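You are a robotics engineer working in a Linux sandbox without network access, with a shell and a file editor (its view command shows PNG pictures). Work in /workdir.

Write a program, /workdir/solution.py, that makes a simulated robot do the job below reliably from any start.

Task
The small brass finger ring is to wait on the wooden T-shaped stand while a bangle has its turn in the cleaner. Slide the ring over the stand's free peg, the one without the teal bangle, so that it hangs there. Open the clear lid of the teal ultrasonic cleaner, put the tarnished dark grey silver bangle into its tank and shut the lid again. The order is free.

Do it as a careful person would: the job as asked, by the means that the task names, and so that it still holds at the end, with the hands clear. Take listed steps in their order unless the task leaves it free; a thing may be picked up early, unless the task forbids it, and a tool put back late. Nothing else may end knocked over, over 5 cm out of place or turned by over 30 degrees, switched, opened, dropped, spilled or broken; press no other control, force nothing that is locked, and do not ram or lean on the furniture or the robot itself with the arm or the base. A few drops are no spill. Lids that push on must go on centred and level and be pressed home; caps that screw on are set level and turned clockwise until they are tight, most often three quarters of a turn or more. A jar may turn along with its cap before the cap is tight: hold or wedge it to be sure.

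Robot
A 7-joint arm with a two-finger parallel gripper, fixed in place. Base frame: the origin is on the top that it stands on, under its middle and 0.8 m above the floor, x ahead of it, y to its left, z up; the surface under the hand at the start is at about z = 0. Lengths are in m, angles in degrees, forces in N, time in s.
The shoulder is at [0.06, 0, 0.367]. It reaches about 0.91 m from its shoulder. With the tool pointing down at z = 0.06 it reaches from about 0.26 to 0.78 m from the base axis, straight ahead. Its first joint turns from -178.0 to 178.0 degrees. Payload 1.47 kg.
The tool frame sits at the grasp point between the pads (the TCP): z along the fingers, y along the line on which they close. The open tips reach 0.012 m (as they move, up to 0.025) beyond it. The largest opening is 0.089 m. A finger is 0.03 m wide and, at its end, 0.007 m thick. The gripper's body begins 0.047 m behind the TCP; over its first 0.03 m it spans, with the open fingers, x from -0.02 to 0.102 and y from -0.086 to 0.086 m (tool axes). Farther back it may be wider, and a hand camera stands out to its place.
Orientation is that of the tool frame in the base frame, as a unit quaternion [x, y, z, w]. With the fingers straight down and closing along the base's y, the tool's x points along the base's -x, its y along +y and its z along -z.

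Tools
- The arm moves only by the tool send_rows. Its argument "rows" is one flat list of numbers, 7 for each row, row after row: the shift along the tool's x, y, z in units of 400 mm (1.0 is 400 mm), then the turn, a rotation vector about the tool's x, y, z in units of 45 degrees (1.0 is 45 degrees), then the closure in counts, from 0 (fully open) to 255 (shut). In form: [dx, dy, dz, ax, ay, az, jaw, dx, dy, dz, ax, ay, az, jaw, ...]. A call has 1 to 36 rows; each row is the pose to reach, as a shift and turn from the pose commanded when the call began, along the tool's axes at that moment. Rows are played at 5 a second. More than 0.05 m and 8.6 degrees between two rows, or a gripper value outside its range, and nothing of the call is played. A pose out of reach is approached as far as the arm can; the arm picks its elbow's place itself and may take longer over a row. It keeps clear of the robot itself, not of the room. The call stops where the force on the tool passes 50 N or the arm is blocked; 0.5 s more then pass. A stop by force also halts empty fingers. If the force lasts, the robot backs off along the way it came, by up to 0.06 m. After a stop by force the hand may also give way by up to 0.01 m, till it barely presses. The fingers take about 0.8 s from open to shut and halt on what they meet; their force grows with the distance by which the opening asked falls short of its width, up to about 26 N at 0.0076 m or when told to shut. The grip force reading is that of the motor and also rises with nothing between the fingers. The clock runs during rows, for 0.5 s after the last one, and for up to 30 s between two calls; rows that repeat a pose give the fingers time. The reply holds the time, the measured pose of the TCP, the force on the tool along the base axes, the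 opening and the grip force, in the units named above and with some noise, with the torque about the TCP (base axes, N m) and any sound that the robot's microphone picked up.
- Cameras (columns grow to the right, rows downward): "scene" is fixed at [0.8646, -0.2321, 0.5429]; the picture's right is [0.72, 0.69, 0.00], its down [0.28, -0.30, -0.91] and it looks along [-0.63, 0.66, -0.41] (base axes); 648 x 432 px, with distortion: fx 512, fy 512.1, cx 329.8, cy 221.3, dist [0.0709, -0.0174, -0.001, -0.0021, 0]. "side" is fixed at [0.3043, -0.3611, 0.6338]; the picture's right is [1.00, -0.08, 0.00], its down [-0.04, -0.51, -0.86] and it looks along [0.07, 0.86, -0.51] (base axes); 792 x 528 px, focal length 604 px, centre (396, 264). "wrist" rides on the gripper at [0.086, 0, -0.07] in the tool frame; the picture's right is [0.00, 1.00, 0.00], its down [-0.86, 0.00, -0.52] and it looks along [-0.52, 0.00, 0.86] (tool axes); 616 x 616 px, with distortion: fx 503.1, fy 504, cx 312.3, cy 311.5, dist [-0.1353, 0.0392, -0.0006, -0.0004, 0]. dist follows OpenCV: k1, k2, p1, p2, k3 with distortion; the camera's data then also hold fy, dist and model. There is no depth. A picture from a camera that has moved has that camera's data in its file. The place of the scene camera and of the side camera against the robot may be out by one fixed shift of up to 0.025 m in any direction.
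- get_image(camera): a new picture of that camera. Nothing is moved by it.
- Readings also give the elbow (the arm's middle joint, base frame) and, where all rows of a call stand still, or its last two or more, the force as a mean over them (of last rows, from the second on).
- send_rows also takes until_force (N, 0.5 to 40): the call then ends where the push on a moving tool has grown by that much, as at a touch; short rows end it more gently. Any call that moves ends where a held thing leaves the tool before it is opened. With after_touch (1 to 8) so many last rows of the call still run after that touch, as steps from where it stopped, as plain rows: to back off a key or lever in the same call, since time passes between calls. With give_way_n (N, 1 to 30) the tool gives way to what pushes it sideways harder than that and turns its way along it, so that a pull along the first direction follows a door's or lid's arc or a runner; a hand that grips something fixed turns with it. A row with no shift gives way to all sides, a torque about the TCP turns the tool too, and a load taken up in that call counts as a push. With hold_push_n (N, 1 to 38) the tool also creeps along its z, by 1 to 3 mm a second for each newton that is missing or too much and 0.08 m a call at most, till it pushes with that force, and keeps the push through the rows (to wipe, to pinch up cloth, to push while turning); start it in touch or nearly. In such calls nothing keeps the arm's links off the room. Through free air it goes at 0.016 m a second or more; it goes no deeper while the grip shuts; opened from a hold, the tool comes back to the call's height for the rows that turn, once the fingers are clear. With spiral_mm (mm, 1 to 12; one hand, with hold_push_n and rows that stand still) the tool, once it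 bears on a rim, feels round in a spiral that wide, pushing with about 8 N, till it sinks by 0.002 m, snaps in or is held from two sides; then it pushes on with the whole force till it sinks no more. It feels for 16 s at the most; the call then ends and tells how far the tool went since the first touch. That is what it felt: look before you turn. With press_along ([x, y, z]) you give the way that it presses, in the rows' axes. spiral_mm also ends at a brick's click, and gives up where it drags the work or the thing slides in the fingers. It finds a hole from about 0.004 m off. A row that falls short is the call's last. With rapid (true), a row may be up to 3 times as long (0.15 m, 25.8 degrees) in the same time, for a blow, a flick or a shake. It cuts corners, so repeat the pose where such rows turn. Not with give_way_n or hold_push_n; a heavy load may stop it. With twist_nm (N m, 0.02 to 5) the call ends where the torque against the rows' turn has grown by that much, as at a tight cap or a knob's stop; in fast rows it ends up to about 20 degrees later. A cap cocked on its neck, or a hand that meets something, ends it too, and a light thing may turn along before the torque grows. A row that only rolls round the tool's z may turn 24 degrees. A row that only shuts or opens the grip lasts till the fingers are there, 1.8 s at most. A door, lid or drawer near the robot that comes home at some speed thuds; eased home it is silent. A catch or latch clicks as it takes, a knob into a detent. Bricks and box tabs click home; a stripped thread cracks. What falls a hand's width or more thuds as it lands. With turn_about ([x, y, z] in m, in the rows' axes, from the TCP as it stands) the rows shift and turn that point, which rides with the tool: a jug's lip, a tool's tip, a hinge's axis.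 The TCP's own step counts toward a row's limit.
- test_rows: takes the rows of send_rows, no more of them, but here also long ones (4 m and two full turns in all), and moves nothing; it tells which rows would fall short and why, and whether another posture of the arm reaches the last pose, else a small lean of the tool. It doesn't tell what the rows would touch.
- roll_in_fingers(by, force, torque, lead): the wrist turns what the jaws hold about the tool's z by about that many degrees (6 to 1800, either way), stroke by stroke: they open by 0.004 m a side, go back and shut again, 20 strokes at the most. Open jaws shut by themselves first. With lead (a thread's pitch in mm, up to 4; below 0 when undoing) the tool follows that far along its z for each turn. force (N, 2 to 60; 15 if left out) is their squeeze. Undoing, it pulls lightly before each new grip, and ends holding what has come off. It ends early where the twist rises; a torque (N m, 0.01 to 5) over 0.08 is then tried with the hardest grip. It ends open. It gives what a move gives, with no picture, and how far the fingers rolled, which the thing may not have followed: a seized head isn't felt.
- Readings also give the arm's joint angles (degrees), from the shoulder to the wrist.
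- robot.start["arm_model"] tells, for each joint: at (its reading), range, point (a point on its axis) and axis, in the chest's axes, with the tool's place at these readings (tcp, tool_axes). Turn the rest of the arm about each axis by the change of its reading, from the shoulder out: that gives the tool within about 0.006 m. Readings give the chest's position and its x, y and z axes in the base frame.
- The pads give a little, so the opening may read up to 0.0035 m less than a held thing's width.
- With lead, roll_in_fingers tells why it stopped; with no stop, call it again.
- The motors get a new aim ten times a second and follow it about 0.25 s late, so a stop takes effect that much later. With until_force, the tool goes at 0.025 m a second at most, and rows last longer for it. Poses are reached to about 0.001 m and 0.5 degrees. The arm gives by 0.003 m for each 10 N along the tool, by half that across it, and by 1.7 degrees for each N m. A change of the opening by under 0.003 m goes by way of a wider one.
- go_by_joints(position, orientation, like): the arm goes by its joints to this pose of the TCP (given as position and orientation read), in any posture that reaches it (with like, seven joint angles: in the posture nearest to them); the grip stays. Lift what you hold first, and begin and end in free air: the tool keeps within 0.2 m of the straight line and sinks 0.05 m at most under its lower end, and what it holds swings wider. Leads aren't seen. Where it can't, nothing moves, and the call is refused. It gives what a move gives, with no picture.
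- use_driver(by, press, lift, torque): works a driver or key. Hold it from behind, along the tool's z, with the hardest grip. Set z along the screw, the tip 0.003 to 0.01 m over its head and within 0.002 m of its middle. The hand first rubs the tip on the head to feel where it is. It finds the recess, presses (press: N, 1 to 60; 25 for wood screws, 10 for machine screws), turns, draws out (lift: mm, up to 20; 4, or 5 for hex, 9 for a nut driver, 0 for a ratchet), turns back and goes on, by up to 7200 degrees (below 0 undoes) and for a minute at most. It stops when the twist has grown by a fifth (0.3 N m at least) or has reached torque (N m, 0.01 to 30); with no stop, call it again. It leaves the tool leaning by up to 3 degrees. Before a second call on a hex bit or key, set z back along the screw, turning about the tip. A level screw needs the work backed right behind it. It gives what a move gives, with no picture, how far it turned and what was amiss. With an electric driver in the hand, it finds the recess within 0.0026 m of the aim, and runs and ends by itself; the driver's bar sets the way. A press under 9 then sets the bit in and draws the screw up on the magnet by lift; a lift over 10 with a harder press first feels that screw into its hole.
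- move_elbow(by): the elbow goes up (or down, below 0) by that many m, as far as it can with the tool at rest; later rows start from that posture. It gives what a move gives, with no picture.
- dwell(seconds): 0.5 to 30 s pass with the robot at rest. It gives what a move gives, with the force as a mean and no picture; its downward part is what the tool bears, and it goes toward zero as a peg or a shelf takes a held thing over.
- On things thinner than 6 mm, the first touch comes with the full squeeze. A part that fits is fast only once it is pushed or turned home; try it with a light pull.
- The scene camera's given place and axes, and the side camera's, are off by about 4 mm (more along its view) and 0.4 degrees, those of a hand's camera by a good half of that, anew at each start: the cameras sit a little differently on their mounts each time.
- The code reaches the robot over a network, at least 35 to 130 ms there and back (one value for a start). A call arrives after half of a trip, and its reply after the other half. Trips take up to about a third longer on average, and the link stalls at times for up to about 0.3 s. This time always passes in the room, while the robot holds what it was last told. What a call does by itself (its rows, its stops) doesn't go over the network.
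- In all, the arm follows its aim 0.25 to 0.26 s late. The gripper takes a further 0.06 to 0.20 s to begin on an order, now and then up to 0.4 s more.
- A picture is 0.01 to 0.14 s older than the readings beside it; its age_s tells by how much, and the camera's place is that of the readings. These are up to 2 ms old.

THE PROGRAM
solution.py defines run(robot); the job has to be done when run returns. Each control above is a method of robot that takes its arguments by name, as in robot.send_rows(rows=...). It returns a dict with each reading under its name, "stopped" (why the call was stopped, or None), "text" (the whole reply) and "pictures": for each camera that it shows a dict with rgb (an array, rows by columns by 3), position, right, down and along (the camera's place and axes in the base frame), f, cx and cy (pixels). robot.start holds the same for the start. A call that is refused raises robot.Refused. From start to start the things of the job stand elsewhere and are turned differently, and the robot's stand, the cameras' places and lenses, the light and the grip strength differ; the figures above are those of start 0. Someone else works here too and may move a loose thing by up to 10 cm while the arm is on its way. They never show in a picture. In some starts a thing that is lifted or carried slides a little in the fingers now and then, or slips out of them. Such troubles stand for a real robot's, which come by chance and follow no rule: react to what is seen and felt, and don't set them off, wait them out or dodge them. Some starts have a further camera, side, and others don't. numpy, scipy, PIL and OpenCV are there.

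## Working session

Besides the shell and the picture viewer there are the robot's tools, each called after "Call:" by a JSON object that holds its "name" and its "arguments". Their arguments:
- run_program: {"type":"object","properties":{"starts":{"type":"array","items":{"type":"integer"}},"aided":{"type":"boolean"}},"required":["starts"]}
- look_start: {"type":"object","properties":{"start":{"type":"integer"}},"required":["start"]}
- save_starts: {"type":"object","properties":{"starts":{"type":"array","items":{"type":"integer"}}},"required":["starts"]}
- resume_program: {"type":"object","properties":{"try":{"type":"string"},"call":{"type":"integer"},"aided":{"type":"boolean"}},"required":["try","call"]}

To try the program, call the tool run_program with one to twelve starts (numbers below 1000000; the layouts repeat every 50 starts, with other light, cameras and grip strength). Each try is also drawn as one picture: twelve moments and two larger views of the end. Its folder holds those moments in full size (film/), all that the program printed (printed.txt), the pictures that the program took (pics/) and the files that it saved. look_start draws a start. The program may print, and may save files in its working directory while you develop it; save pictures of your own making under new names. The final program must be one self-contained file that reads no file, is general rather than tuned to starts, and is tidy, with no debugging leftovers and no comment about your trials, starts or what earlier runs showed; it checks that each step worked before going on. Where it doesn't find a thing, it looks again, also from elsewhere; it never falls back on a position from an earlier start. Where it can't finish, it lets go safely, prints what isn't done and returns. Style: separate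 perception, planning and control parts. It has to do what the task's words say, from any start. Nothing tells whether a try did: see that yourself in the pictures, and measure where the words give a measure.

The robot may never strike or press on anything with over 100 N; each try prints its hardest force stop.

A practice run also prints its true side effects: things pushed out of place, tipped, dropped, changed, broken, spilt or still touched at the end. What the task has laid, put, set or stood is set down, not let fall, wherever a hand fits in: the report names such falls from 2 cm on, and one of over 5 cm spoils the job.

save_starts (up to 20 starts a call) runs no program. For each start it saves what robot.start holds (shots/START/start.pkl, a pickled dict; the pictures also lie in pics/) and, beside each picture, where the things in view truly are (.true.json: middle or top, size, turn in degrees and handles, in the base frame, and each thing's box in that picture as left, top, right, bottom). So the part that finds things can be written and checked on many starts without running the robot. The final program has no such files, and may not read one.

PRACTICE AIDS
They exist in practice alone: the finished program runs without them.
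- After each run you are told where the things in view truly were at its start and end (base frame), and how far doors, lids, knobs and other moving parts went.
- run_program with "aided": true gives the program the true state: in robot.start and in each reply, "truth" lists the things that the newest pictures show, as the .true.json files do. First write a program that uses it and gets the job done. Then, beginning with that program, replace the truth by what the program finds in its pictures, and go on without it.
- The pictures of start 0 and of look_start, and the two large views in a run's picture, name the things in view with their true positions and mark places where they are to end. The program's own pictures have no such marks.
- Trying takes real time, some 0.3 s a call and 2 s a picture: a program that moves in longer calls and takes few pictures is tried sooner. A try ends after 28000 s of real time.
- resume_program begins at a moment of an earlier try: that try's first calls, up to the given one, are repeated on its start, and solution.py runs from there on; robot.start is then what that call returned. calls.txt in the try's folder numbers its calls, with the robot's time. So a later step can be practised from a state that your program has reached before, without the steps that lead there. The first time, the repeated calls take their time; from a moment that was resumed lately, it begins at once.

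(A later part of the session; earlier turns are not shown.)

```bash
cd /workdir && cat src/2_perception.py
```

```text
# ---------------------------------------------------------------------------- perception

def camera_pose(picture):
    axes = np.c_[picture['right'], picture['down'], picture['along']]
    return rigid(picture['position'], Rotation.from_matrix(axes).as_matrix())


def sample(image, pixels):
    pixels = pixels.astype(np.float32)
    return cv2.remap(image, pixels[..., 0], pixels[..., 1], cv2.INTER_LINEAR, borderMode=cv2.BORDER_REPLICATE)


def disc(size):
    return cv2.getStructuringElement(cv2.MORPH_ELLIPSE, (size, size))


def ramp(values, low, high):
    return np.clip((values - low) / (high - low), 0, 1)


class View:
    """A white-balanced picture of the hand camera, with the poses of camera and tool."""

    def __init__(self, picture, tool, mount, gap):
        self.tool, self.pose, self.gap = tool, tool @ mount, gap
        self.focal = np.array([picture['f'], picture.get('fy', picture['f'])])
        self.centre = np.array([picture['cx'], picture['cy']])
        self.distortion = picture.get('dist', np.zeros(5))
        self.rgb = picture['rgb']
        pale = self.rgb[::4, ::4].reshape(-1, 3) + 1.0
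        pale = pale[pale.max(1) <= max(250, np.percentile(pale.max(1), 50))]
        pale = pale[pale.min(1) >= np.percentile(pale.min(1), 65)]
        self.white = np.median(pale, 0).astype(np.float32)
        self.clear = self._beside_hand()
        self.tones = {}

    def _beside_hand(self):
        mask = np.zeros(self.rgb.shape[:2], np.uint8)
        mask[4:-4, 4:-4] = 1
        for box in hand_boxes(self.gap)[:8]:
            pixels = self.project(apply(self.tool, lattice(box, 0.02)))
            cv2.fillConvexPoly(mask, cv2.convexHull(np.clip(pixels, -3000, 3000).astype(np.int32)), 0)
        return cv2.erode(mask, disc(7))

    def project(self, points):
        x, y = np.moveaxis(pinhole(apply(inverse(self.pose), points)), -1, 0)
        k1, k2, p1, p2, k3 = self.distortion
        square = np.minimum(x * x + y * y, 1.5)
        gain = 1 + square * (k1 + square * (k2 + square * k3))
        return np.stack([x * gain + 2 * p1 * x * y + p2 * (square + 2 * x * x),
                         y * gain + 2 * p2 * x * y + p1 * (square + 2 * y * y)], -1) * self.focal + self.centre

    def shows(self, pixels, mask=1):
        """Which pixels lie in the picture, beside the hand and in a mask."""
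        columns, rows = np.moveaxis(np.clip(pixels, 0, np.array(self.clear.shape[::-1]) - 1).astype(int), -1, 0)
        return (self.clear * mask)[rows, columns] > 0

    def tone(self, name):
        """The picture in one tone, on a scale where the table's brightness is about 1."""
        if name not in self.tones:
            self.tones[name] = self._in_tone(name)
        return self.tones[name]

    def _in_tone(self, name):
        red, green, blue = cv2.split(cv2.GaussianBlur(self.rgb / self.white, (0, 0), 0.8))
        light = (red + green + blue) / 3
        total = 3 * light + 0.15
        return {
            'light': lambda: light,
            'dark': lambda: -light,
            'any': lambda: np.log(np.dstack([red, green, blue]) + 0.05),
            'shade': lambda: np.log(light + 0.05),
            'tint': lambda: 10 * (red - blue) / total,
            'warm': lambda: red - blue,
            'red': lambda: red - (green + blue) / 2,
            'yellowness': lambda: (green - blue) / total,
            'ruddiness': lambda: (red - green) / total,
            'colour': lambda: (np.max([red, green, blue], 0) - np.min([red, green, blue], 0)) / total,
            'teal': lambda: ramp((np.minimum(green, blue) - red) / total, 0.015, 0.045),
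            'wood': lambda: ramp((red - blue) / total, 0.06, 0.13) * ramp(red, 0.4, 0.6),
        }[name]()

    def bare(self):
        """Where the picture shows nothing but table: smooth, colourless and not dark."""
        light = self.tone('light')
        rough = cv2.morphologyEx(np.log(light + 0.1), cv2.MORPH_GRADIENT, disc(5)) > 0.25
        return (~rough & (self.tone('colour') < 0.045) & (light > 0.2)).astype(np.uint8)

    def read(self, tone, points):
        """The tone at a 2D array of points in space, and which of them are in sight."""
        pixels = self.project(points)
        return sample(self.tone(tone), pixels), self.shows(pixels)


def find_edges(view, shape, pose, reach, contrast, tone):
    """Pairs a shape's outline with the nearby edges in a picture.

    Gives the outline's points, their edges' pixels and normals, and the outline's number of
    points in sight.
    """
    points, beyond = shape.outline(inverse(pose) @ view.pose)
    pixels = view.project(apply(pose, points))
    normals = unit(view.project(apply(pose, beyond)) - pixels)
    seen = view.shows(pixels)
    points, pixels, normals = points[seen], pixels[seen], normals[seen]
    if not seen.any():
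        return points, pixels, normals, 0
    steps = np.arange(-reach - 1, reach + 1.1, 0.5)
    profile = sample(view.tone(tone or shape.tone), pixels[:, None] + normals[:, None] * steps[:, None])
    fall = profile[:, :-2] - profile[:, 2:]
    if tone == 'any':
        fall = abs(fall).mean(-1)
    peak, height = fall.argmax(1), fall.max(1)
    weight = np.maximum(fall - 0.5 * height[:, None], 0) * (abs(np.arange(fall.shape[1]) - peak[:, None]) <= 4)
    offset = weight @ steps[1:-1] / (weight.sum(1) + 1e-9)
    found = (height > contrast) & (peak > 0) & (peak < fall.shape[1] - 1)
    return points[found], (pixels + normals * offset[:, None])[found], normals[found], len(points)


Fit = collections.namedtuple('Fit', 'pose support count')


def fit_pose(views, shapes, guess, slack, reaches=(10, 6, 4, 3), contrast=0.015, tone=None):
    """Moves shapes from a guessed pose onto their edges in the views.

    slack holds the likely errors of the guess along and about its axes, in mm and degrees.
    The fit's support is the share of the count of outline points in sight that lie on edges.
    """
    scale = np.r_[np.array(slack[:3]) / 1000, np.radians(slack[3:])]
    state = np.zeros(6)
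    for reach in reaches:
        pairs = [(view, *find_edges(view, shape, guess @ twist(state * scale), reach, contrast, tone))
                 for view in views for shape in shapes]

        def misses(trial):
            pose = guess @ twist(trial * scale)
            return np.concatenate([((view.project(apply(pose, points)) - pixels) * normals).sum(1)
                                   for view, points, pixels, normals, _ in pairs])

        slope = (np.array([misses(state + 0.01 * axis) for axis in np.eye(6)]) - misses(state)).T / 0.01
        for _ in range(6):
            miss = misses(state)
            weighted = slope.T * 0.2 / (1 + (miss / max(0.8, reach / 4)) ** 2)
            state = state - np.linalg.solve(weighted @ slope + np.eye(6), weighted @ miss + state)
    count = sum(pair[-1] for pair in pairs)
    return Fit(guess @ twist(state * scale), np.sum(abs(misses(state)) < 1.5) / max(count, 1), count)


def best(fits):
    return max(fits, key=lambda fit: fit.support)


def calibrate_mount(view, mount):
    """The camera's place on the hand, corrected by where the open fingers show, and the fit's support."""
    view = copy.copy(view)
    view.pose, view.clear = np.eye(4), np.zeros_like(view.clear)
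    view.clear[4:int(0.95 * len(view.clear)), 4:-4] = 1
    shape = fingers(view.gap)
    seen_from_camera = Solid(shape.tone, *[apply(inverse(mount), part) for part in shape.parts])
    fit = fit_pose([view], [seen_from_camera], np.eye(4), (3, 3, 3, 0.15, 0.15, 0.15), (30, 15, 6, 3, 3))
    return mount @ inverse(fit.pose), fit.support


def plane_grid(plane, half, cell):
    """A square array of points in the xy plane of a pose."""
    ticks = np.arange(-half, half + cell / 2, cell)
    x, y = np.meshgrid(ticks, ticks)
    return apply(plane, np.stack([x, y, 0 * x], -1)).astype(np.float32)


def match_pattern(views, pattern, cell=0.004, size=320):
    """The upright pose at which a pattern fits the views best, and its score.

    A pattern has layers, each with a tone, a height and weighted groups of points.
    """
    centre = np.mean([view.pose[:2, 3] for view in views], 0)
    spectra = []
    for tone, height, _ in pattern:
        grid = plane_grid(shift(*centre, height), cell * (size - 1) / 2, cell)
        values, seen = map(np.array, zip(*[view.read(tone, grid) for view in views]))
        spectra.append(np.fft.rfft2((values * seen).sum(0) / np.maximum(seen.sum(0), 1)))
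    match = None, -np.inf
    for yaw in range(0, 360, 5):
        product = 0
        for spectrum, (_, _, groups) in zip(spectra, pattern):
            kernel = np.zeros((size, size), np.float32)
            for points, weight in groups:
                columns, rows = -np.round(apply(turn('z', yaw), points)[:, :2] / cell).astype(int).T
                np.add.at(kernel, (rows, columns), weight / len(points))
            product = product + spectrum * np.fft.rfft2(kernel)
        score = np.fft.irfft2(product)
        if score.max() > match[1]:
            match = shift(*grid.reshape(-1, 3)[score.argmax(), :2]) @ turn('z', yaw), score.max()
    return match


def refit_cleaner(views, guess):
    return fit_pose(views, CLEANER + [TAB], guess, (5, 5, 0.3, 0.01, 0.01, 4))


def find_cleaner(views):
    """The cleaner's pose, wherever it stands in the views, or None."""
    guess, score = match_pattern(views, CLEANER_PATTERN)
    fit = best(refit_cleaner(views, guess @ turn('z', yaw)) for yaw in (0, 180))
    print('cleaner', round(score, 2), round(fit.support, 2), fit.count)  # DEV
    return fit.pose if score > 0.5 and fit.support > 0.55 else None


def refit_stand(views, guess):
    return best(fit_pose(views, [look], guess, (6, 6, 2, 1, 1, 4), (14, 10, 6, 4, 3)) for look in STAND_LOOKS)


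def find_stand(views):
    """The stand's pose, wherever it stands in the views, or None."""
    guess, score = match_pattern(views, STAND_PATTERN)
    fit = refit_stand(views, guess)
    print('stand', round(score, 2), round(fit.support, 2), fit.count)  # DEV
    return fit.pose if score > 0.5 and fit.support > 0.55 else None


def loops(view, hoop, plane, half, tones=('shade', 'tint'), stretches=(np.eye(3),), cell=0.001):
    """The strongest thin loops that show in a plane, each as its strength and its points.

    A loop is the hoop's circle under one of the stretches.
    """
    def moved(image, offset):
        return np.roll(image, -np.round(offset[1::-1] / cell).astype(int), (0, 1))

    grid, spokes = plane_grid(plane, half, cell), circle(16)
    outlines = [spokes @ stretch * hoop.radius for stretch in stretches]
    strength, choice = np.zeros(grid.shape[:2], np.float32), np.zeros(grid.shape[:2], int)
    for tone in tones:
        image, seen = view.read(tone, grid)
        thin = cv2.morphologyEx(image, cv2.MORPH_CLOSE, disc(9)) - cv2.morphologyEx(image, cv2.MORPH_OPEN, disc(9))
        thin = cv2.GaussianBlur(thin * seen, (0, 0), 1.0)
        ridges = [thin - np.maximum(moved(thin, 0.007 * spoke), moved(thin, -0.007 * spoke)) for spoke in spokes]
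        for index, outline in enumerate(outlines):
            along = np.dstack([moved(ridge, offset) for ridge, offset in zip(ridges, outline)])
            score = np.sort(along)[..., 3:8].mean(-1)
            choice[score > strength] = index
            strength = np.maximum(strength, score)
    peaks = (strength > 0.1) & (strength == cv2.dilate(strength, disc(15)))
    found = [(score, centre + outlines[index] @ plane[:3, :3].T)
             for score, centre, index in zip(strength[peaks], grid[peaks], choice[peaks])]
    return sorted(found, key=lambda loop: -loop[0])[:8]


def colour_mismatch(view, hoop, pose):
    """How far the colour at a pose is from the hoop's; below 1 is a match."""
    core = apply(pose, circle(96) * hoop.radius)[None]
    (yellow, seen), (ruddy, _) = view.read('yellowness', core), view.read('ruddiness', core)
    colour = np.array([yellow[seen].mean(), ruddy[seen].mean()]) if seen.any() else np.ones(2)
    view.last_colour = colour  # DEV
    return np.linalg.norm((colour - hoop.colour) / hoop.colour_slack)


def find_hoops(view, hoop, plane, half):
    """Poses of what looks like the hoop lying in a plane, the best colour match first."""
    found = []
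    for _, points in loops(view, hoop, plane, half):
        strength = _  # DEV
        guess = rigid(points.mean(0), plane[:3, :3])
        reach = round(0.003 * view.focal[0] / separation(view.pose, guess)[0])
        fit = fit_pose([view], [hoop], guess, (3, 3, 0.1, 0.1, 0.1, 0.01), (reach, reach // 2 + 1, 3), 0.04)
        mismatch = colour_mismatch(view, hoop, fit.pose)
        if mismatch < 1.1 or hoop is BANGLE or strength > 0.25: print('   ', hoop.name, np.round(fit.pose[:3, 3], 4), 'strength %.2f support %.2f' % (strength, fit.support), fit.count, view.last_colour.round(3), 'mismatch %.2f' % mismatch)  # DEV
        if fit.support > 0.45 and mismatch < 1:
            found.append((mismatch, fit.pose))
    return [pose for _, pose in sorted(found, key=lambda entry: entry[0])]


def hoops_on_table(view, hoop, centre, half):
    return find_hoops(view, hoop, shift(centre[0], centre[1], hoop.wire), half)


def hoops_lying(view, hoop, centre, world):
    """Poses of what looks like the hoop near a point: on the table, the tank's floor or rim, or the stand's foot."""
    found = [pose for pose in hoops_on_table(view, hoop, centre, 0.2) if world.distance(pose[:3, 3]) > 0]
    for frame, height, half in ((world.cleaner, TANK_FLOOR, [0.066, 0.043]), (world.cleaner, RIM, [0.087, 0.063]),
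                                (world.stand, 0.016, [0.074, 0.042])):
        if np.linalg.norm(frame[:2, 3] - centre[:2]) < 0.2:
            found += [pose for pose in find_hoops(view, hoop, frame @ shift(z=height + hoop.wire), 0.11)
                      if (abs(inverse(frame) @ pose)[:2, 3] < half).all()]
    return sorted(found, key=lambda pose: colour_mismatch(view, hoop, pose))


def ellipse_stretches(hoop):
    """The stretches of a hoop's circle that raising and tilting it can bring about."""
    step = 0.003 / hoop.radius
    stretches = []
    for scale, squash in itertools.product(np.arange(1, 1.55, 0.8 * step), np.arange(0, 0.7, step)):
        count = int(1 + 2.5 * squash / step)
        stretches += [scale * (np.eye(3) - squash * np.outer(axis, axis)) for axis in circle(2 * count)[:count]]
    return stretches


def hoops_in_space(views, hoop, centre):
    """Rough poses of hoops that may lie raised or tilted, from the ellipses that they make in two views."""
    eyes = np.array([view.pose[:3, 3] for view in views])
    table, stretches = shift(centre[0], centre[1]), ellipse_stretches(hoop)
    for pair in itertools.product(*[loops(view, hoop, table, 0.15, ['tint'], stretches) for view in views]):
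        rays = np.array([points.mean(0) for _, points in pair]) - eyes
        lengths = np.linalg.lstsq(rays.T * [1, -1], eyes[1] - eyes[0], rcond=None)[0]
        nearest = eyes + rays * lengths[:, None]
        if np.linalg.norm(nearest[0] - nearest[1]) < 0.004:
            yield shift(*nearest.mean(0))
            for view, (_, points) in zip(views, pair):
                flat = pinhole(apply(inverse(view.pose), points))
                tilts = cv2.solvePnPGeneric(circle(16) * hoop.radius, flat, np.eye(3), None, flags=cv2.SOLVEPNP_IPPE)[1]
                for tilt in tilts:
                    yield rigid(nearest.mean(0), view.pose[:3, :3] @ cv2.Rodrigues(np.nan_to_num(tilt))[0])


def place_of(views, hoop, centre, world):
    """The hoop's pose, with its axis upwards, from two views, or None."""
    first, second = [hoops_lying(view, hoop, centre, world) for view in views]
    for one, other in itertools.product(first, second):
        if separation(one, other)[0] < 0.0035:
            return one
    fits = [fit_pose(views, [hoop], guess, (3, 3, 3, 10, 10, 0.01), (6, 4, 3, 3), 0.04)
            for guess in hoops_in_space(views, hoop, centre)]
    for pose, support, count in sorted(fits, key=lambda fit: -fit.support):
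        if support > 0.4: print('    loose', hoop.name, fmt(pose), 'support %.2f' % support, count, 'mismatch %.2f' % colour_mismatch(views[0], hoop, pose))  # DEV
        if support > 0.55 and count > 120 and -0.003 < pose[2, 3] < 0.12 and colour_mismatch(views[0], hoop, pose) < 1:
            if np.ptp(apply(pose, circle(16) * hoop.radius)[:, 2]) < 0.0035:
                pose = shift(*pose[:3, 3])
            sunk = hoop.wire - apply(pose, circle(16) * hoop.radius)[:, 2].min()
            return shift(z=max(0, sunk)) @ (pose if pose[2, 2] > 0 else pose @ DOWN)
    return next(iter(second + first), None)


def place_again(view, hoop, place):
    """The hoop's place refined by a close view; it stays as it was where the view is unclear or grazing."""
    seen = [pose for pose in find_hoops(view, hoop, place, 0.07) if separation(pose, place)[0] < 0.01]
    if not seen and view.shows(view.project(apply(place, circle(32) * hoop.radius)), view.bare).mean() > 0.5:
        raise Trouble(f'the {hoop.name} is no longer where it was seen')
    grazing = unit(view.pose[:3, 3] - place[:3, 3]) @ place[:3, 2] < 0.5
    return place if grazing or not seen else seen[0]


def held_pose(view, hoop, expected):
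    """The pose of a held hoop in the tool frame, or None."""
    guess = view.tool @ expected
    fits = [fit_pose([view], [hoop], guess @ shift(x), (3, 0.5, 3, 8, 8, 0.01), (8, 6, 4, 3, 3), 0.04, 'any')
            for x in np.arange(-0.012, 0.0121, 0.003)]
    fit = max(fits, key=lambda fit: fit.support - 15 * separation(fit.pose, guess)[0])
    print('    held', hoop.name, fmt(inverse(view.tool) @ fit.pose), 'support %.2f' % fit.support, fit.count, 'gap', view.gap)  # DEV
    return inverse(view.tool) @ fit.pose if fit.support > 0.4 else None


def lid_is_shut(view, cleaner):
    """Whether the lid's white tab shows where it lies when the lid is shut."""
    fit = fit_pose([view], [TAB], cleaner, (1, 1, 1, 0.01, 0.01, 0.1), (5, 3), contrast=0.06)
    strip = lattice([-0.026, 0.026, -0.074, -0.061, 0.097, 0.097], 0.001)
    light = view.read('light', apply(fit.pose, strip)[None])[0][0]
    contrast = np.percentile(light[abs(strip[:, 0]) < 0.016], 5) / np.median(light[abs(strip[:, 0]) > 0.021])
    print('    tab', fmt(inverse(cleaner) @ fit.pose), 'support %.2f' % fit.support, fit.count, 'contrast %.2f' % contrast)  # DEV
    return fit.support > 0.4 and contrast > 1.15 and separation(fit.pose, cleaner)[0] < 0.0025


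def bangle_in_tank(view, cleaner):
    """The top, in the cleaner's frame, of a bangle that lies in the tank or leans on its front wall, or None."""
    floor, radius = shift(z=TANK_FLOOR + BANGLE.wire), BANGLE.radius
    for strength, points in loops(view, BANGLE, cleaner @ floor, 0.08):
        points = apply(inverse(cleaner), points)
        print('    tank', round(float(strength), 2), (1000 * points.mean(0)).round())  # DEV
        if strength > 0.15 and np.linalg.norm(points.mean(0)[:2]) < 0.045:
            return points[0] + [0, 0, BANGLE.wire]
    guesses = [floor @ shift(x, 2 * radius * np.cos(np.radians(tilt)) - 0.049) @ turn('x', -tilt) @ shift(y=-radius)
               for x, tilt in itertools.product(np.arange(-0.032, 0.033, 0.008), range(15, 90, 7))]
    fit = best(fit_pose([view], [BANGLE], cleaner @ guess, (3, 3, 2, 6, 6, 0.01), (8, 5, 3), 0.04) for guess in guesses)
    points = apply(inverse(cleaner) @ fit.pose, circle(48) * radius)
    print('    leaning', fmt(inverse(cleaner) @ fit.pose), 'support %.2f' % fit.support, fit.count)  # DEV
    return points[points[:, 2].argmax()] + [0, 0, BANGLE.wire] if fit.support > 0.55 else None


def ring_on_peg(view, stand, peg):
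    """Whether the ring shows hanging somewhere along a peg."""
    height = PEG[0, 2] + 0.003 + RING.wire - RING.radius
    guesses = [stand @ shift(peg, y, height) @ turn('x', 90) for y in np.arange(PEG[1, 1], PEG[0, 1], 0.003)]
    fit = best(fit_pose([view], [RING], guess, (1, 0.5, 2, 8, 15, 0.01), (4, 3), 0.04, 'any') for guess in guesses)
    print('    hanging', fmt(inverse(stand) @ fit.pose), 'support %.2f' % fit.support, fit.count)  # DEV
    return fit.support > 0.48


def free_peg(view, stand):
    """The x, in the stand's frame, of the peg without the teal bangle."""
    def teal_hoop(x):
        centres = lattice([x - 0.004, x + 0.004, -0.028, 0.012, 0.183, 0.191], 0.002)[:, None]
        spokes = circle(32)[:, [0, 2, 1]]
        on, off = [np.multiply(*view.read('teal', apply(stand, centres + spokes * radius)))
                   for radius in (BANGLE.radius, BANGLE.radius - 0.01)]
        return (on - off).mean(1).max()

    left, right = teal_hoop(-PEG_X), teal_hoop(PEG_X)
    print('    teal %.2f %.2f' % (left, right))  # DEV
    if abs(left - right) < 0.2:
        raise Trouble('cannot tell which peg is free')
    return -PEG_X if left < right else PEG_X


class FreeSpace:
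    """Space is known to be empty where some view shows bare table, or the hoop at its place, behind it."""

    def __init__(self, views, hoop=None, place=None):
        self.views, self.bare = views, []
        for view in views:
            bare = view.bare.copy()
            if hoop is not None:
                own = view.project(apply(place, circle(32) * (hoop.width / 2 + 0.004)))
                cv2.fillConvexPoly(bare, own.astype(np.int32), 1)
            self.bare.append(cv2.erode(bare, disc(9)))

    def doubts(self, points):
        """Which of the points may be taken by something that stands on the table."""
        doubtful = np.ones(points.shape[:-1], bool)
        for share, (view, bare) in itertools.product((1, 0.6, 0.3), zip(self.views, self.bare)):
            doubtful[doubtful] = ~view.shows(view.project(points[doubtful] * [1, 1, share]), bare)
        return doubtful
```

```bash
cd /workdir && cat dev/falls.py | head -30; python dev/falls.py 2>&1 | tail -70; grep -c "slipped" runs/0[23]*/dev.txt | grep -v ":0" | tr '\n' ' '
```

```text
import sys,pickle,glob,os,numpy as np
for d in sorted(glob.glob('/workdir/runs/'+sys.argv[1])):
    if not os.path.exists(d+'/log.pkl'): continue
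    L=pickle.load(open(d+'/log.pkl','rb')); C=[(k+1,n,o) for k,(n,kw,o) in enumerate(L['calls']) if isinstance(o,dict) and n!='get_image']
    F=[]
    for i,(k,n,o) in enumerate(C):
        if o.get('stopped') and 'left the tool' in o['stopped']:
            w=C[i-1][2]['finger_gap']; F.append('%s@%.3f'%('ring' if 0.015<w<0.03 else 'bangle',o['position'][2]))
    if F: print(d.split('/')[-1],F)
Traceback (most recent call last):
  File "/workdir/dev/falls.py", line 2, in <module>
    for d in sorted(glob.glob('/workdir/runs/'+sys.argv[1])):
                                               ~~~~~~~~^^^
IndexError: list index out of range
runs/022_start10/dev.txt:1 runs/022_start15/dev.txt:1 runs/022_start18/dev.txt:1 runs/022_start2/dev.txt:3 runs/024_start10/dev.txt:1 runs/024_start2/dev.txt:1 runs/027_start11/dev.txt:1 runs/027_start3/dev.txt:1 runs/027_start8/dev.txt:1 runs/027_start9/dev.txt:1 runs/028_start11/dev.txt:1 runs/028_start3/dev.txt:1 runs/028_start8/dev.txt:1 runs/029_start1/dev.txt:1 runs/030_start18/dev.txt:3 runs/030_start22/dev.txt:1 runs/030_start4/dev.txt:1 runs/030_start7/dev.txt:2 runs/031_start30/dev.txt:3 runs/031_start31/dev.txt:2 runs/031_start33/dev.txt:2 runs/033_start11/dev.txt:1 runs/033_start13/dev.txt:1 runs/033_start14/dev.txt:1 runs/033_start3/dev.txt:1 runs/033_start8/dev.txt:1 runs/034_start11/dev.txt:1 runs/034_start13/dev.txt:1 runs/034_start14/dev.txt:1 runs/034_start16/dev.txt:1 runs/034_start3/dev.txt:1 runs/034_start8/dev.txt:1 runs/035_start11/dev.txt:1 runs/035_start13/dev.txt:1 runs/035_start14/dev.txt:1 runs/035_start16/dev.txt:1 runs/035_start3/dev.txt:1 runs/035_start8/dev.txt:1 runs/036_start30/dev.txt:6 runs/036_start60/dev.txt:3 runs/037_start11/dev.txt:1 runs/037_start12/dev.txt:1 runs/037_start13/dev.txt:2 runs/037_start14/dev.txt:1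 runs/037_start3/dev.txt:1 runs/037_start8/dev.txt:1 
```

```bash
cd /workdir && for r in 029 030 031 036; do python dev/falls.py "${r}_*"; done; for d in 029_start1 030_start18 030_start22 030_start4 030_start7 031_start30 031_start31 031_start33 036_start30 036_start60; do echo "== $d"; grep -v "^      \|travel\|^    ring\|^    bangle\|^    loose\|held\|stand\|teal\|cleaner\|touch\|gripped\|straight\|swings\|lid at\|tab\|mount" runs/$d/dev.txt | cut -c1-110 | tr '\n' '|'; echo; done
```

```text
029_start1 ['bangle@0.068']
030_start18 ['ring@0.060', 'ring@0.060', 'ring@0.059']
030_start22 ['bangle@0.053']
030_start4 ['ring@0.129']
030_start7 ['bangle@0.055', 'bangle@0.126']
031_start30 ['ring@0.186', 'ring@0.062', 'bangle@0.070']
031_start31 ['ring@0.060', 'ring@0.059']
031_start33 ['ring@0.060', 'ring@0.060']
036_start30 ['ring@0.127', 'ring@0.262', 'ring@0.061', 'ring@0.221', 'bangle@0.054', 'bangle@0.071']
036_start60 ['ring@0.060', 'ring@0.060', 'bangle@0.055']
== 029_start1
== get_bearings|== open_lid|== hang_ring|    reach (240, 0, 0.0325, 0.024, True) cost 0.11|  ring on peg [  0.5 -16.9  -4. ] support 0.90 387|    hanging [ 52.6 -12.4 206.9] [91.6  0.  -1.3] support 0.69 96|== load_bangle|    reach (255, 0, 0.08, 0.068, True) cost 0.10|check_hold: the bangle slipped out of the fingers|    tank [(0.3199999928474426, array([-3.,  1.,  0.]))]|== shut_lid|The job is done.|
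== 030_start18
== get_bearings|== open_lid|== hang_ring|    reach (285, 0, 0.0325, 0.024, True) cost 0.45|check_hold: the ring slipped out of the fingers|    hanging [ 52.4  13.3 207.1] [95.3 -0.2  4.9] support 0.29 96|    reach (255, 0, 0.0325, 0.024, True) cost 0.14|check_hold: the ring slipped out of the fingers|    hanging [ 51.2 -28.7 207. ] [92.3 -0.1  7.1] support 0.27 96|    reach (285, 0, 0.0325, 0.024, True) cost 0.13|check_hold: the ring slipped out of the fingers|    hanging [ 51.2 -27.7 207. ] [94.8  0.  -0.5] support 0.31 96|    reach (330, 0, 0.0325, 0.024, True) cost 0.70|  ring on peg [ -0.3 -12.4  -3.8] support 0.95 409|    hanging [ 52.5 -11.1 207. ] [ 91.7   0.2 -10.8] support 0.64 96|== load_bangle|    reach (255, 0, 0.08, 0.068, True) cost 0.08|    tank [(0.3799999952316284, array([1., 1., 0.]))]|== shut_lid|The job is done.|
== 030_start22
== get_bearings|== open_lid|== hang_ring|    reach (255, 0, 0.0325, 0.024, True) cost 0.12|  ring on peg [ -0.4 -12.   -1.5] support 0.96 395|    hanging [ 52.3  -9.2 206.9] [92.1 -0.1  5.3] support 0.58 96|== load_bangle|    reach (255, 0, 0.08, 0.068, True) cost 0.08|check_hold: the bangle slipped out of the fingers|    tank []|    reach (255, 0, 0.08, 0.068, True) cost 0.08|    tank [(0.2800000011920929, array([0., 0., 0.]))]|== shut_lid|The job is done.|
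== 030_start4
== get_bearings|== open_lid|== hang_ring|    reach (255, 0, 0.0325, 0.024, True) cost 0.31|hang_ring: the ring has not got to the rim|check_hold: the ring slipped out of the fingers|    hanging [ 51.6 -27.5 206.9] [93.1 -0.   0.3] support 0.26 96|    reach (0, 58, 0.0325, 0.024, False) cost 17.99|hang_ring: the fingertips landed on something beside the ring|    hanging [ 51.3 -28.4 207. ] [94.9 -0.1  2.8] support 0.29 96|    reach (0, 58, 0.0325, 0.024, False) cost 20.56|hang_ring: the fingertips landed on something beside the ring|    hanging [ 51.4  13.5 207. ] [97.4 -0.2  3. ] support 0.28 96|    reach None cost inf|    reach ('[435.9 359.5  24.1] [-129.9   14.5  -39.5]', array([-0.032, -0.021,  0.   ])) cost 1.96|    reach (15, 58, 0.0325, 0.024, False) cost 13.05|hang_ring: there is no clear way to where the hand has to go|    hanging [ 51.1 -29.  206.9] [91.7  0.  -1. ] support 0.25 96|    reach (15, 58, 0.0325, 0.024, False) cost 14.46|hang_ring: there is no clear way to where the hand has to go|    hanging [ 51.  -29.2 206.9] [92.4  0.  -0. ] support 0.24 96|    reach (15, 58, 0.0325, 0.024, False) cost 15.31|hang_ring: there is no clear way to where the hand has to go|    hanging [ 51.  -29.  206.9] [91.7  0.  -0.1] support 0.26 96|== load_bangle|    reach (240, 0, 0.08, 0.068, True) cost 0.12|    tank [(0.3100000023841858, array([3., 1., 0.]))]|== shut_lid|    reach (15, 58, 0.0325, 0.024, False) cost 16.37|pick: there is no clear way to where the hand has to go|== open_lid|== hang_ring|    reach (15, 58, 0.0325, 0.024, False) cost 17.29|hang_ring: there is no clear way to where the hand has to go|    hanging [ 51.3 -28.4 207. ] [94.4 -0.1  2.3] support 0.26 96|    reach (15, 58, 0.0325, 0.024, False) cost 18.30|hang_ring: there is no clear way to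 where the hand has to go|    hanging [ 51.4 -28.3 207. ] [96.2 -0.2  2.8] support 0.30 96|    reach (15, 58, 0.0325, 0.024, False) cost 19.43|hang_ring: there is no clear way to where the hand has to go|    hanging [ 51.2 -22.5 207. ] [94.3 -0.   0.2] support 0.30 96|    reach (15, 58, 0.0325, 0.024, False) cost 20.32|hang_ring: there is no clear way to where the hand has to go|    hanging [ 51.3 -26.8 206.9] [95.5  0.4 -8.6] support 0.29 96|    reach (15, 58, 0.0325, 0.024, False) cost 21.57|hang_ring: there is no clear way to where the hand has to go|    hanging [ 51.4 -23.6 206.9] [95.  -0.1  1.6] support 0.25 96|    reach (15, 58, 0.0325, 0.024, False) cost 22.31|hang_ring: there is no clear way to where the hand has to go|    hanging [ 51.4 -23.3 206.9] [94.9 -0.   0.5] support 0.26 96|== shut_lid|
== 030_start7
== get_bearings|== open_lid|== hang_ring|    reach (240, 0, 0.0325, 0.024, True) cost 0.10|  ring on peg [ -0.1 -15.1  -2.8] support 0.91 389|    hanging [ 52.5 -12.7 207.1] [89.2 -0.1 -7.2] support 0.67 96|== load_bangle|    reach (345, 0, 0.08, 0.068, True) cost 0.27|check_hold: the bangle slipped out of the fingers|    tank []|    reach (255, 0, 0.08, 0.068, True) cost 0.18|check_hold: the bangle slipped out of the fingers|    tank []|    reach (255, 0, 0.08, 0.068, True) cost 0.13|    tank [(0.2800000011920929, array([ 1., -1.,  0.]))]|== shut_lid|The job is done.|
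== 031_start30
== get_bearings|   [refused] go_by_joints it found no way there; nothing moved|go_to: there is no clear way to where the hand has to go|   [refused] go_by_joints it found no way there; nothing moved|go_to: there is no clear way to where the hand has to go|   [refused] go_by_joints it found no way there; nothing moved|go_to: there is no clear way to where the hand has to go|== open_lid|== hang_ring|    reach (255, 0, 0.0325, 0.024, True) cost 0.43|check_hold: the ring slipped out of the fingers|    hanging [ 52.1  13.5 207. ] [95.8 -0.2  3.5] support 0.25 96|    reach (240, 0, 0.0325, 0.024, True) cost 0.41|check_hold: the ring slipped out of the fingers|    hanging [ 51.5  13.3 207. ] [98.7 -0.3  4.1] support 0.30 96|    reach (240, 0, 0.0325, 0.024, True) cost 1.90|  ring on peg [  0.8 -12.5  -2.7] support 0.91 398|    hanging [ 52.9 -12.9 207.1] [88.8  0.   4.9] support 0.55 96|== load_bangle|    reach (255, 0, 0.08, 0.068, True) cost 0.09|check_hold: the bangle slipped out of the fingers|    tank [(0.3400000035762787, array([-3., -0., -0.]))]|== shut_lid|The job is done.|
== 031_start31
== get_bearings|== open_lid|== hang_ring|    reach (240, 0, 0.0325, 0.024, True) cost 0.10|check_hold: the ring slipped out of the fingers|    hanging [ 51.1 -29.2 206.9] [91.  -0.   0.6] support 0.25 96|    reach (225, 0, 0.0325, 0.024, True) cost 0.44|check_hold: the ring slipped out of the fingers|    hanging [ 51.  -28.9 206.9] [90.5  0.  -3. ] support 0.26 96|    reach (270, 0, 0.0325, 0.024, True) cost 0.33|  ring on peg [ -1.3 -18.1  -5.2] support 0.89 406|    hanging [ 52.2 -13.9 207. ] [95.3  0.2 -5.2] support 0.58 96|== load_bangle|    reach (255, 0, 0.08, 0.068, True) cost 0.15|    tank [(0.30000001192092896, array([ 0., -1.,  0.]))]|== shut_lid|The job is done.|
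== 031_start33
== get_bearings|== open_lid|== hang_ring|    reach (240, 0, 0.0325, 0.024, True) cost 0.13|check_hold: the ring slipped out of the fingers|    hanging [ 51.2 -26.7 206.9] [ 89.3  -0.1 -11.7] support 0.26 96|    reach (240, 0, 0.0325, 0.024, True) cost 0.42|check_hold: the ring slipped out of the fingers|    hanging [ 51.7  13.8 207. ] [94.9 -0.2  4.4] support 0.24 96|    reach (255, 0, 0.0325, 0.024, True) cost 0.40|  ring on peg [  0.4 -16.5  -3.1] support 0.91 376|    hanging [ 52.  -15.9 207.1] [89.9 -0.  -6.2] support 0.53 96|== load_bangle|    reach (255, 0, 0.08, 0.068, True) cost 0.08|    tank [(0.33000001311302185, array([-1., -1., -0.]))]|== shut_lid|The job is done.|
== 036_start30
== get_bearings|   [refused] go_by_joints it found no way there; nothing moved|   [refused] go_by_joints it found no way there; nothing moved|   [refused] go_by_joints it found no way there; nothing moved|go_to: there is no clear way to where the hand has to go|   [refused] go_by_joints it found no way there; nothing moved|== open_lid|== hang_ring|    reach (255, 0, 0.0325, 0.024, True) cost 0.43|hang_ring: the ring has not got to the rim|check_hold: the ring slipped out of the fingers|    hanging [ 51.7  13.7 207. ] [96.6 -0.3  5.7] support 0.30 96|    reach None cost inf|    reach None cost inf|    reach ('[445.6 343.1  26.9] [-141.9   17.6  -87.9]', array([-0.037,  0.007,  0.   ])) cost 1.13|    reach (210, 0, 0.0325, 0.024, True) cost 2.50|check_hold: the ring slipped out of the fingers|    hanging [ 51.3 -26.6 206.9] [ 88.5  -0.1 -10.8] support 0.25 96|    reach (240, -50, 0.0325, 0.024, False) cost 19.55|check_hold: the ring slipped out of the fingers|    hanging [ 51.2 -29.3 206.9] [92.4 -0.   2.4] support 0.26 96|    reach (255, -50, 0.0325, 0.024, False) cost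 14.21|hang_ring: the fingers missed the ring|    hanging [ 52.   13.7 207. ] [96.7 -0.4  7.4] support 0.28 96|    reach (255, -50, 0.0325, 0.024, False) cost 16.44|hang_ring: the fingers missed the ring|    hanging [ 51.4  13.5 207. ] [98.5 -0.3  3.4] support 0.32 96|    reach (225, -50, 0.0325, 0.024, False) cost 17.97|check_hold: the ring slipped out of the fingers|    hanging [ 51.9  13.7 207. ] [96.8 -0.5  8.2] support 0.30 96|    reach (330, 0, 0.0325, 0.024, True) cost 0.48|  ring on peg [  0.2 -13.9  -3. ] support 0.91 384|    hanging [ 52.4 -11.8 207. ] [91.9  0.  -1.3] support 0.68 96|== load_bangle|    reach (255, 0, 0.08, 0.068, True) cost 0.09|check_hold: the bangle slipped out of the fingers|    leaning [-31.8 -46.3  69. ] [-89.4   0.1  -2.7] support 0.14 96|    reach (255, 0, 0.08, 0.068, True) cost 0.08|check_hold: the bangle slipped out of the fingers|    tank 0.37 [-6. -2. 37.]|== shut_lid|The job is done.|
== 036_start60
== get_bearings|== open_lid|== hang_ring|    reach (270, 0, 0.0325, 0.024, True) cost 0.18|check_hold: the ring slipped out of the fingers|    hanging [ 51.1 -26.7 206.9] [ 90.6   0.1 -13.9] support 0.29 96|    reach (270, 0, 0.0325, 0.024, True) cost 0.13|check_hold: the ring slipped out of the fingers|    hanging [ 51.5  13.8 207. ] [96.4 -0.3  5.5] support 0.31 96|    reach (255, 0, 0.0325, 0.024, True) cost 0.14|  ring on peg [ -0.  -13.6  -1.8] support 0.90 389|    hanging [ 52.3 -12.  207. ] [87.7  0.2  8.7] support 0.69 96|== load_bangle|    reach (15, 0, 0.08, 0.068, True) cost 0.31|check_hold: the bangle slipped out of the fingers|    leaning [-32.8 -46.5  69.3] [-89.7   0.1  -2.9] support 0.16 96|    reach (270, 0, 0.08, 0.068, True) cost 0.09|    tank 0.38 [-1.  2. 37.]|== shut_lid|The job is done.|
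```

```bash
cd /workdir && cp -r src src_v7 && cat dev/ed.py && cat src/0_geometry.py | sed -n 1,200p && grep -n "free_hand\|go_to\|go_above\|self.travel(" src/5_task.py
```

```text
def edit(p,*pairs):
    p='/workdir/src/'+p; s=open(p).read()
    for a,b in pairs:
        assert s.count(a)==1,(p,a,s.count(a))
        s=s.replace(a,b)
    open(p,'w').write(s)
def between(p,a,b,new):
    p='/workdir/src/'+p; s=open(p).read(); i=s.index(a); j=s.index(b,i) if b else len(s)
    open(p,'w').write(s[:i]+new+s[j:])
"""Put a bangle into an ultrasonic cleaner and hang a ring on a T-shaped stand.

Lengths are in m and poses are 4x4 matrices. The cleaner and the stand each have a frame
with its origin on the table under their middle, x to their right and y to their back.
"""
import collections
import copy
import functools
import itertools

import cv2
import numpy as np
from scipy.spatial.transform import Rotation


class Trouble(Exception):
    """A step did not work out."""


# ------------------------------------------------------------------------------ geometry

def unit(v):
    v = np.asarray(v, float)
    return v / (np.linalg.norm(v, axis=-1, keepdims=True) + 1e-12)


def rigid(position=(0, 0, 0), rotation=np.eye(3)):
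    pose = np.eye(4)
    pose[:3, :3], pose[:3, 3] = rotation, position
    return pose


def shift(x=0.0, y=0.0, z=0.0):
    return rigid((x, y, z))


def turn(axis, degrees):
    return rigid(rotation=Rotation.from_euler(axis, degrees, degrees=True).as_matrix())


def twist(vector):
    """Pose from a shift and a rotation vector."""
    return rigid(vector[:3], cv2.Rodrigues(np.array(vector[3:], float))[0])


def untwist(pose):
    return np.r_[pose[:3, 3], Rotation.from_matrix(pose[:3, :3]).as_rotvec()]


def inverse(pose):
    return rigid(-pose[:3, 3] @ pose[:3, :3], pose[:3, :3].T)


def apply(pose, points):
    return np.asarray(points) @ pose[:3, :3].T + pose[:3, 3]


def separation(a, b):
    """Distance and angle in degrees between two poses."""
    step = untwist(inverse(a) @ b)
    return np.linalg.norm(step[:3]), np.degrees(np.linalg.norm(step[3:]))


def blend(a, b, share):
    """The pose at a share of the straight way from one pose to another."""
    return a @ twist(untwist(inverse(a) @ b) * share)


def heading(vector):
    return np.degrees(np.arctan2(vector[1], vector[0]))


def wrap(degrees):
    return (degrees + 180) % 360 - 180


def circle(count):
    angles = (np.arange(count) + 0.5) * 2 * np.pi / count
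    return np.c_[np.cos(angles), np.sin(angles), np.zeros(count)]


def lattice(box, step):
    """Points that fill a box (x0, x1, y0, y1, z0, z1), corners included."""
    ticks = [np.linspace(a, b, int(np.ceil((b - a) / step)) + 1) for a, b in np.reshape(box, (3, 2))]
    return np.stack(np.meshgrid(*ticks), -1).reshape(-1, 3)


def corners(box):
    return lattice(box, 100)


def box_distance(points, box, rounding=0.0):
    """Signed distance of points from a box whose upright edges may be rounded."""
    def joined(parts):
        return np.linalg.norm(np.maximum(parts, 0), axis=-1) + np.minimum(parts.max(-1), 0)

    low, high = np.reshape(box, (3, 2)).T
    outside = np.maximum(low - points, points - high)
    return joined(np.stack([joined(outside[..., :2] + rounding) - rounding, outside[..., 2]], -1))


def boxes_distance(points, boxes):
    return np.min([box_distance(points, box) for box in boxes], 0)


def pinhole(points):
    return points[..., :2] / np.maximum(points[..., 2:], 1e-3)


def in_polygon(points, polygon):
    """Which points lie in a convex polygon with anticlockwise corners."""
    side, offset = np.roll(polygon, -1, 0) - polygon, points[:, None] - polygon
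    return (side[:, 0] * offset[..., 1] > side[:, 1] * offset[..., 0]).all(1)


DOWN = turn('x', 180)
50:    def go_to(self, *choices):
52:        self.travel(self.planner.ranked(choices, self.arm.posture, self.arm.span))
54:    def go_above(self, pose, gap):
57:        self.travel([(drawn_back(pose, gap, TRAVEL_HEIGHT), posture) for posture in postures[1:]])
59:    def free_hand(self):
66:        self.free_hand()
67:        self.go_to(*self.planner.viewpoints(target, distance, direction, unlike))
73:            self.free_hand()
74:            if self.guarded(self.go_to, (pose, 0)) is not False:
117:            self.free_hand()
118:            self.go_to((at_stand(self.world.stand, 0, -0.13, 0.26, roll=-90), 0))
158:        self.go_above(tool_at(place, grasp), grasp.opening)
223:            self.go_to(*[(at_height(pose, grasp.width, TRAVEL_HEIGHT), rank) for rank, pose in enumerate(spots)])
231:        self.go_above(pose, 0)
275:        self.go_to((at_height(pose, self.held[1].width, TRAVEL_HEIGHT), 0))
283:        self.free_hand()
285:        self.go_to((swing.clear_of(start), 0))
345:        self.go_above(start, 0)
418:            self.go_to((before, 0))
487:        self.guarded(self.free_hand)
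```

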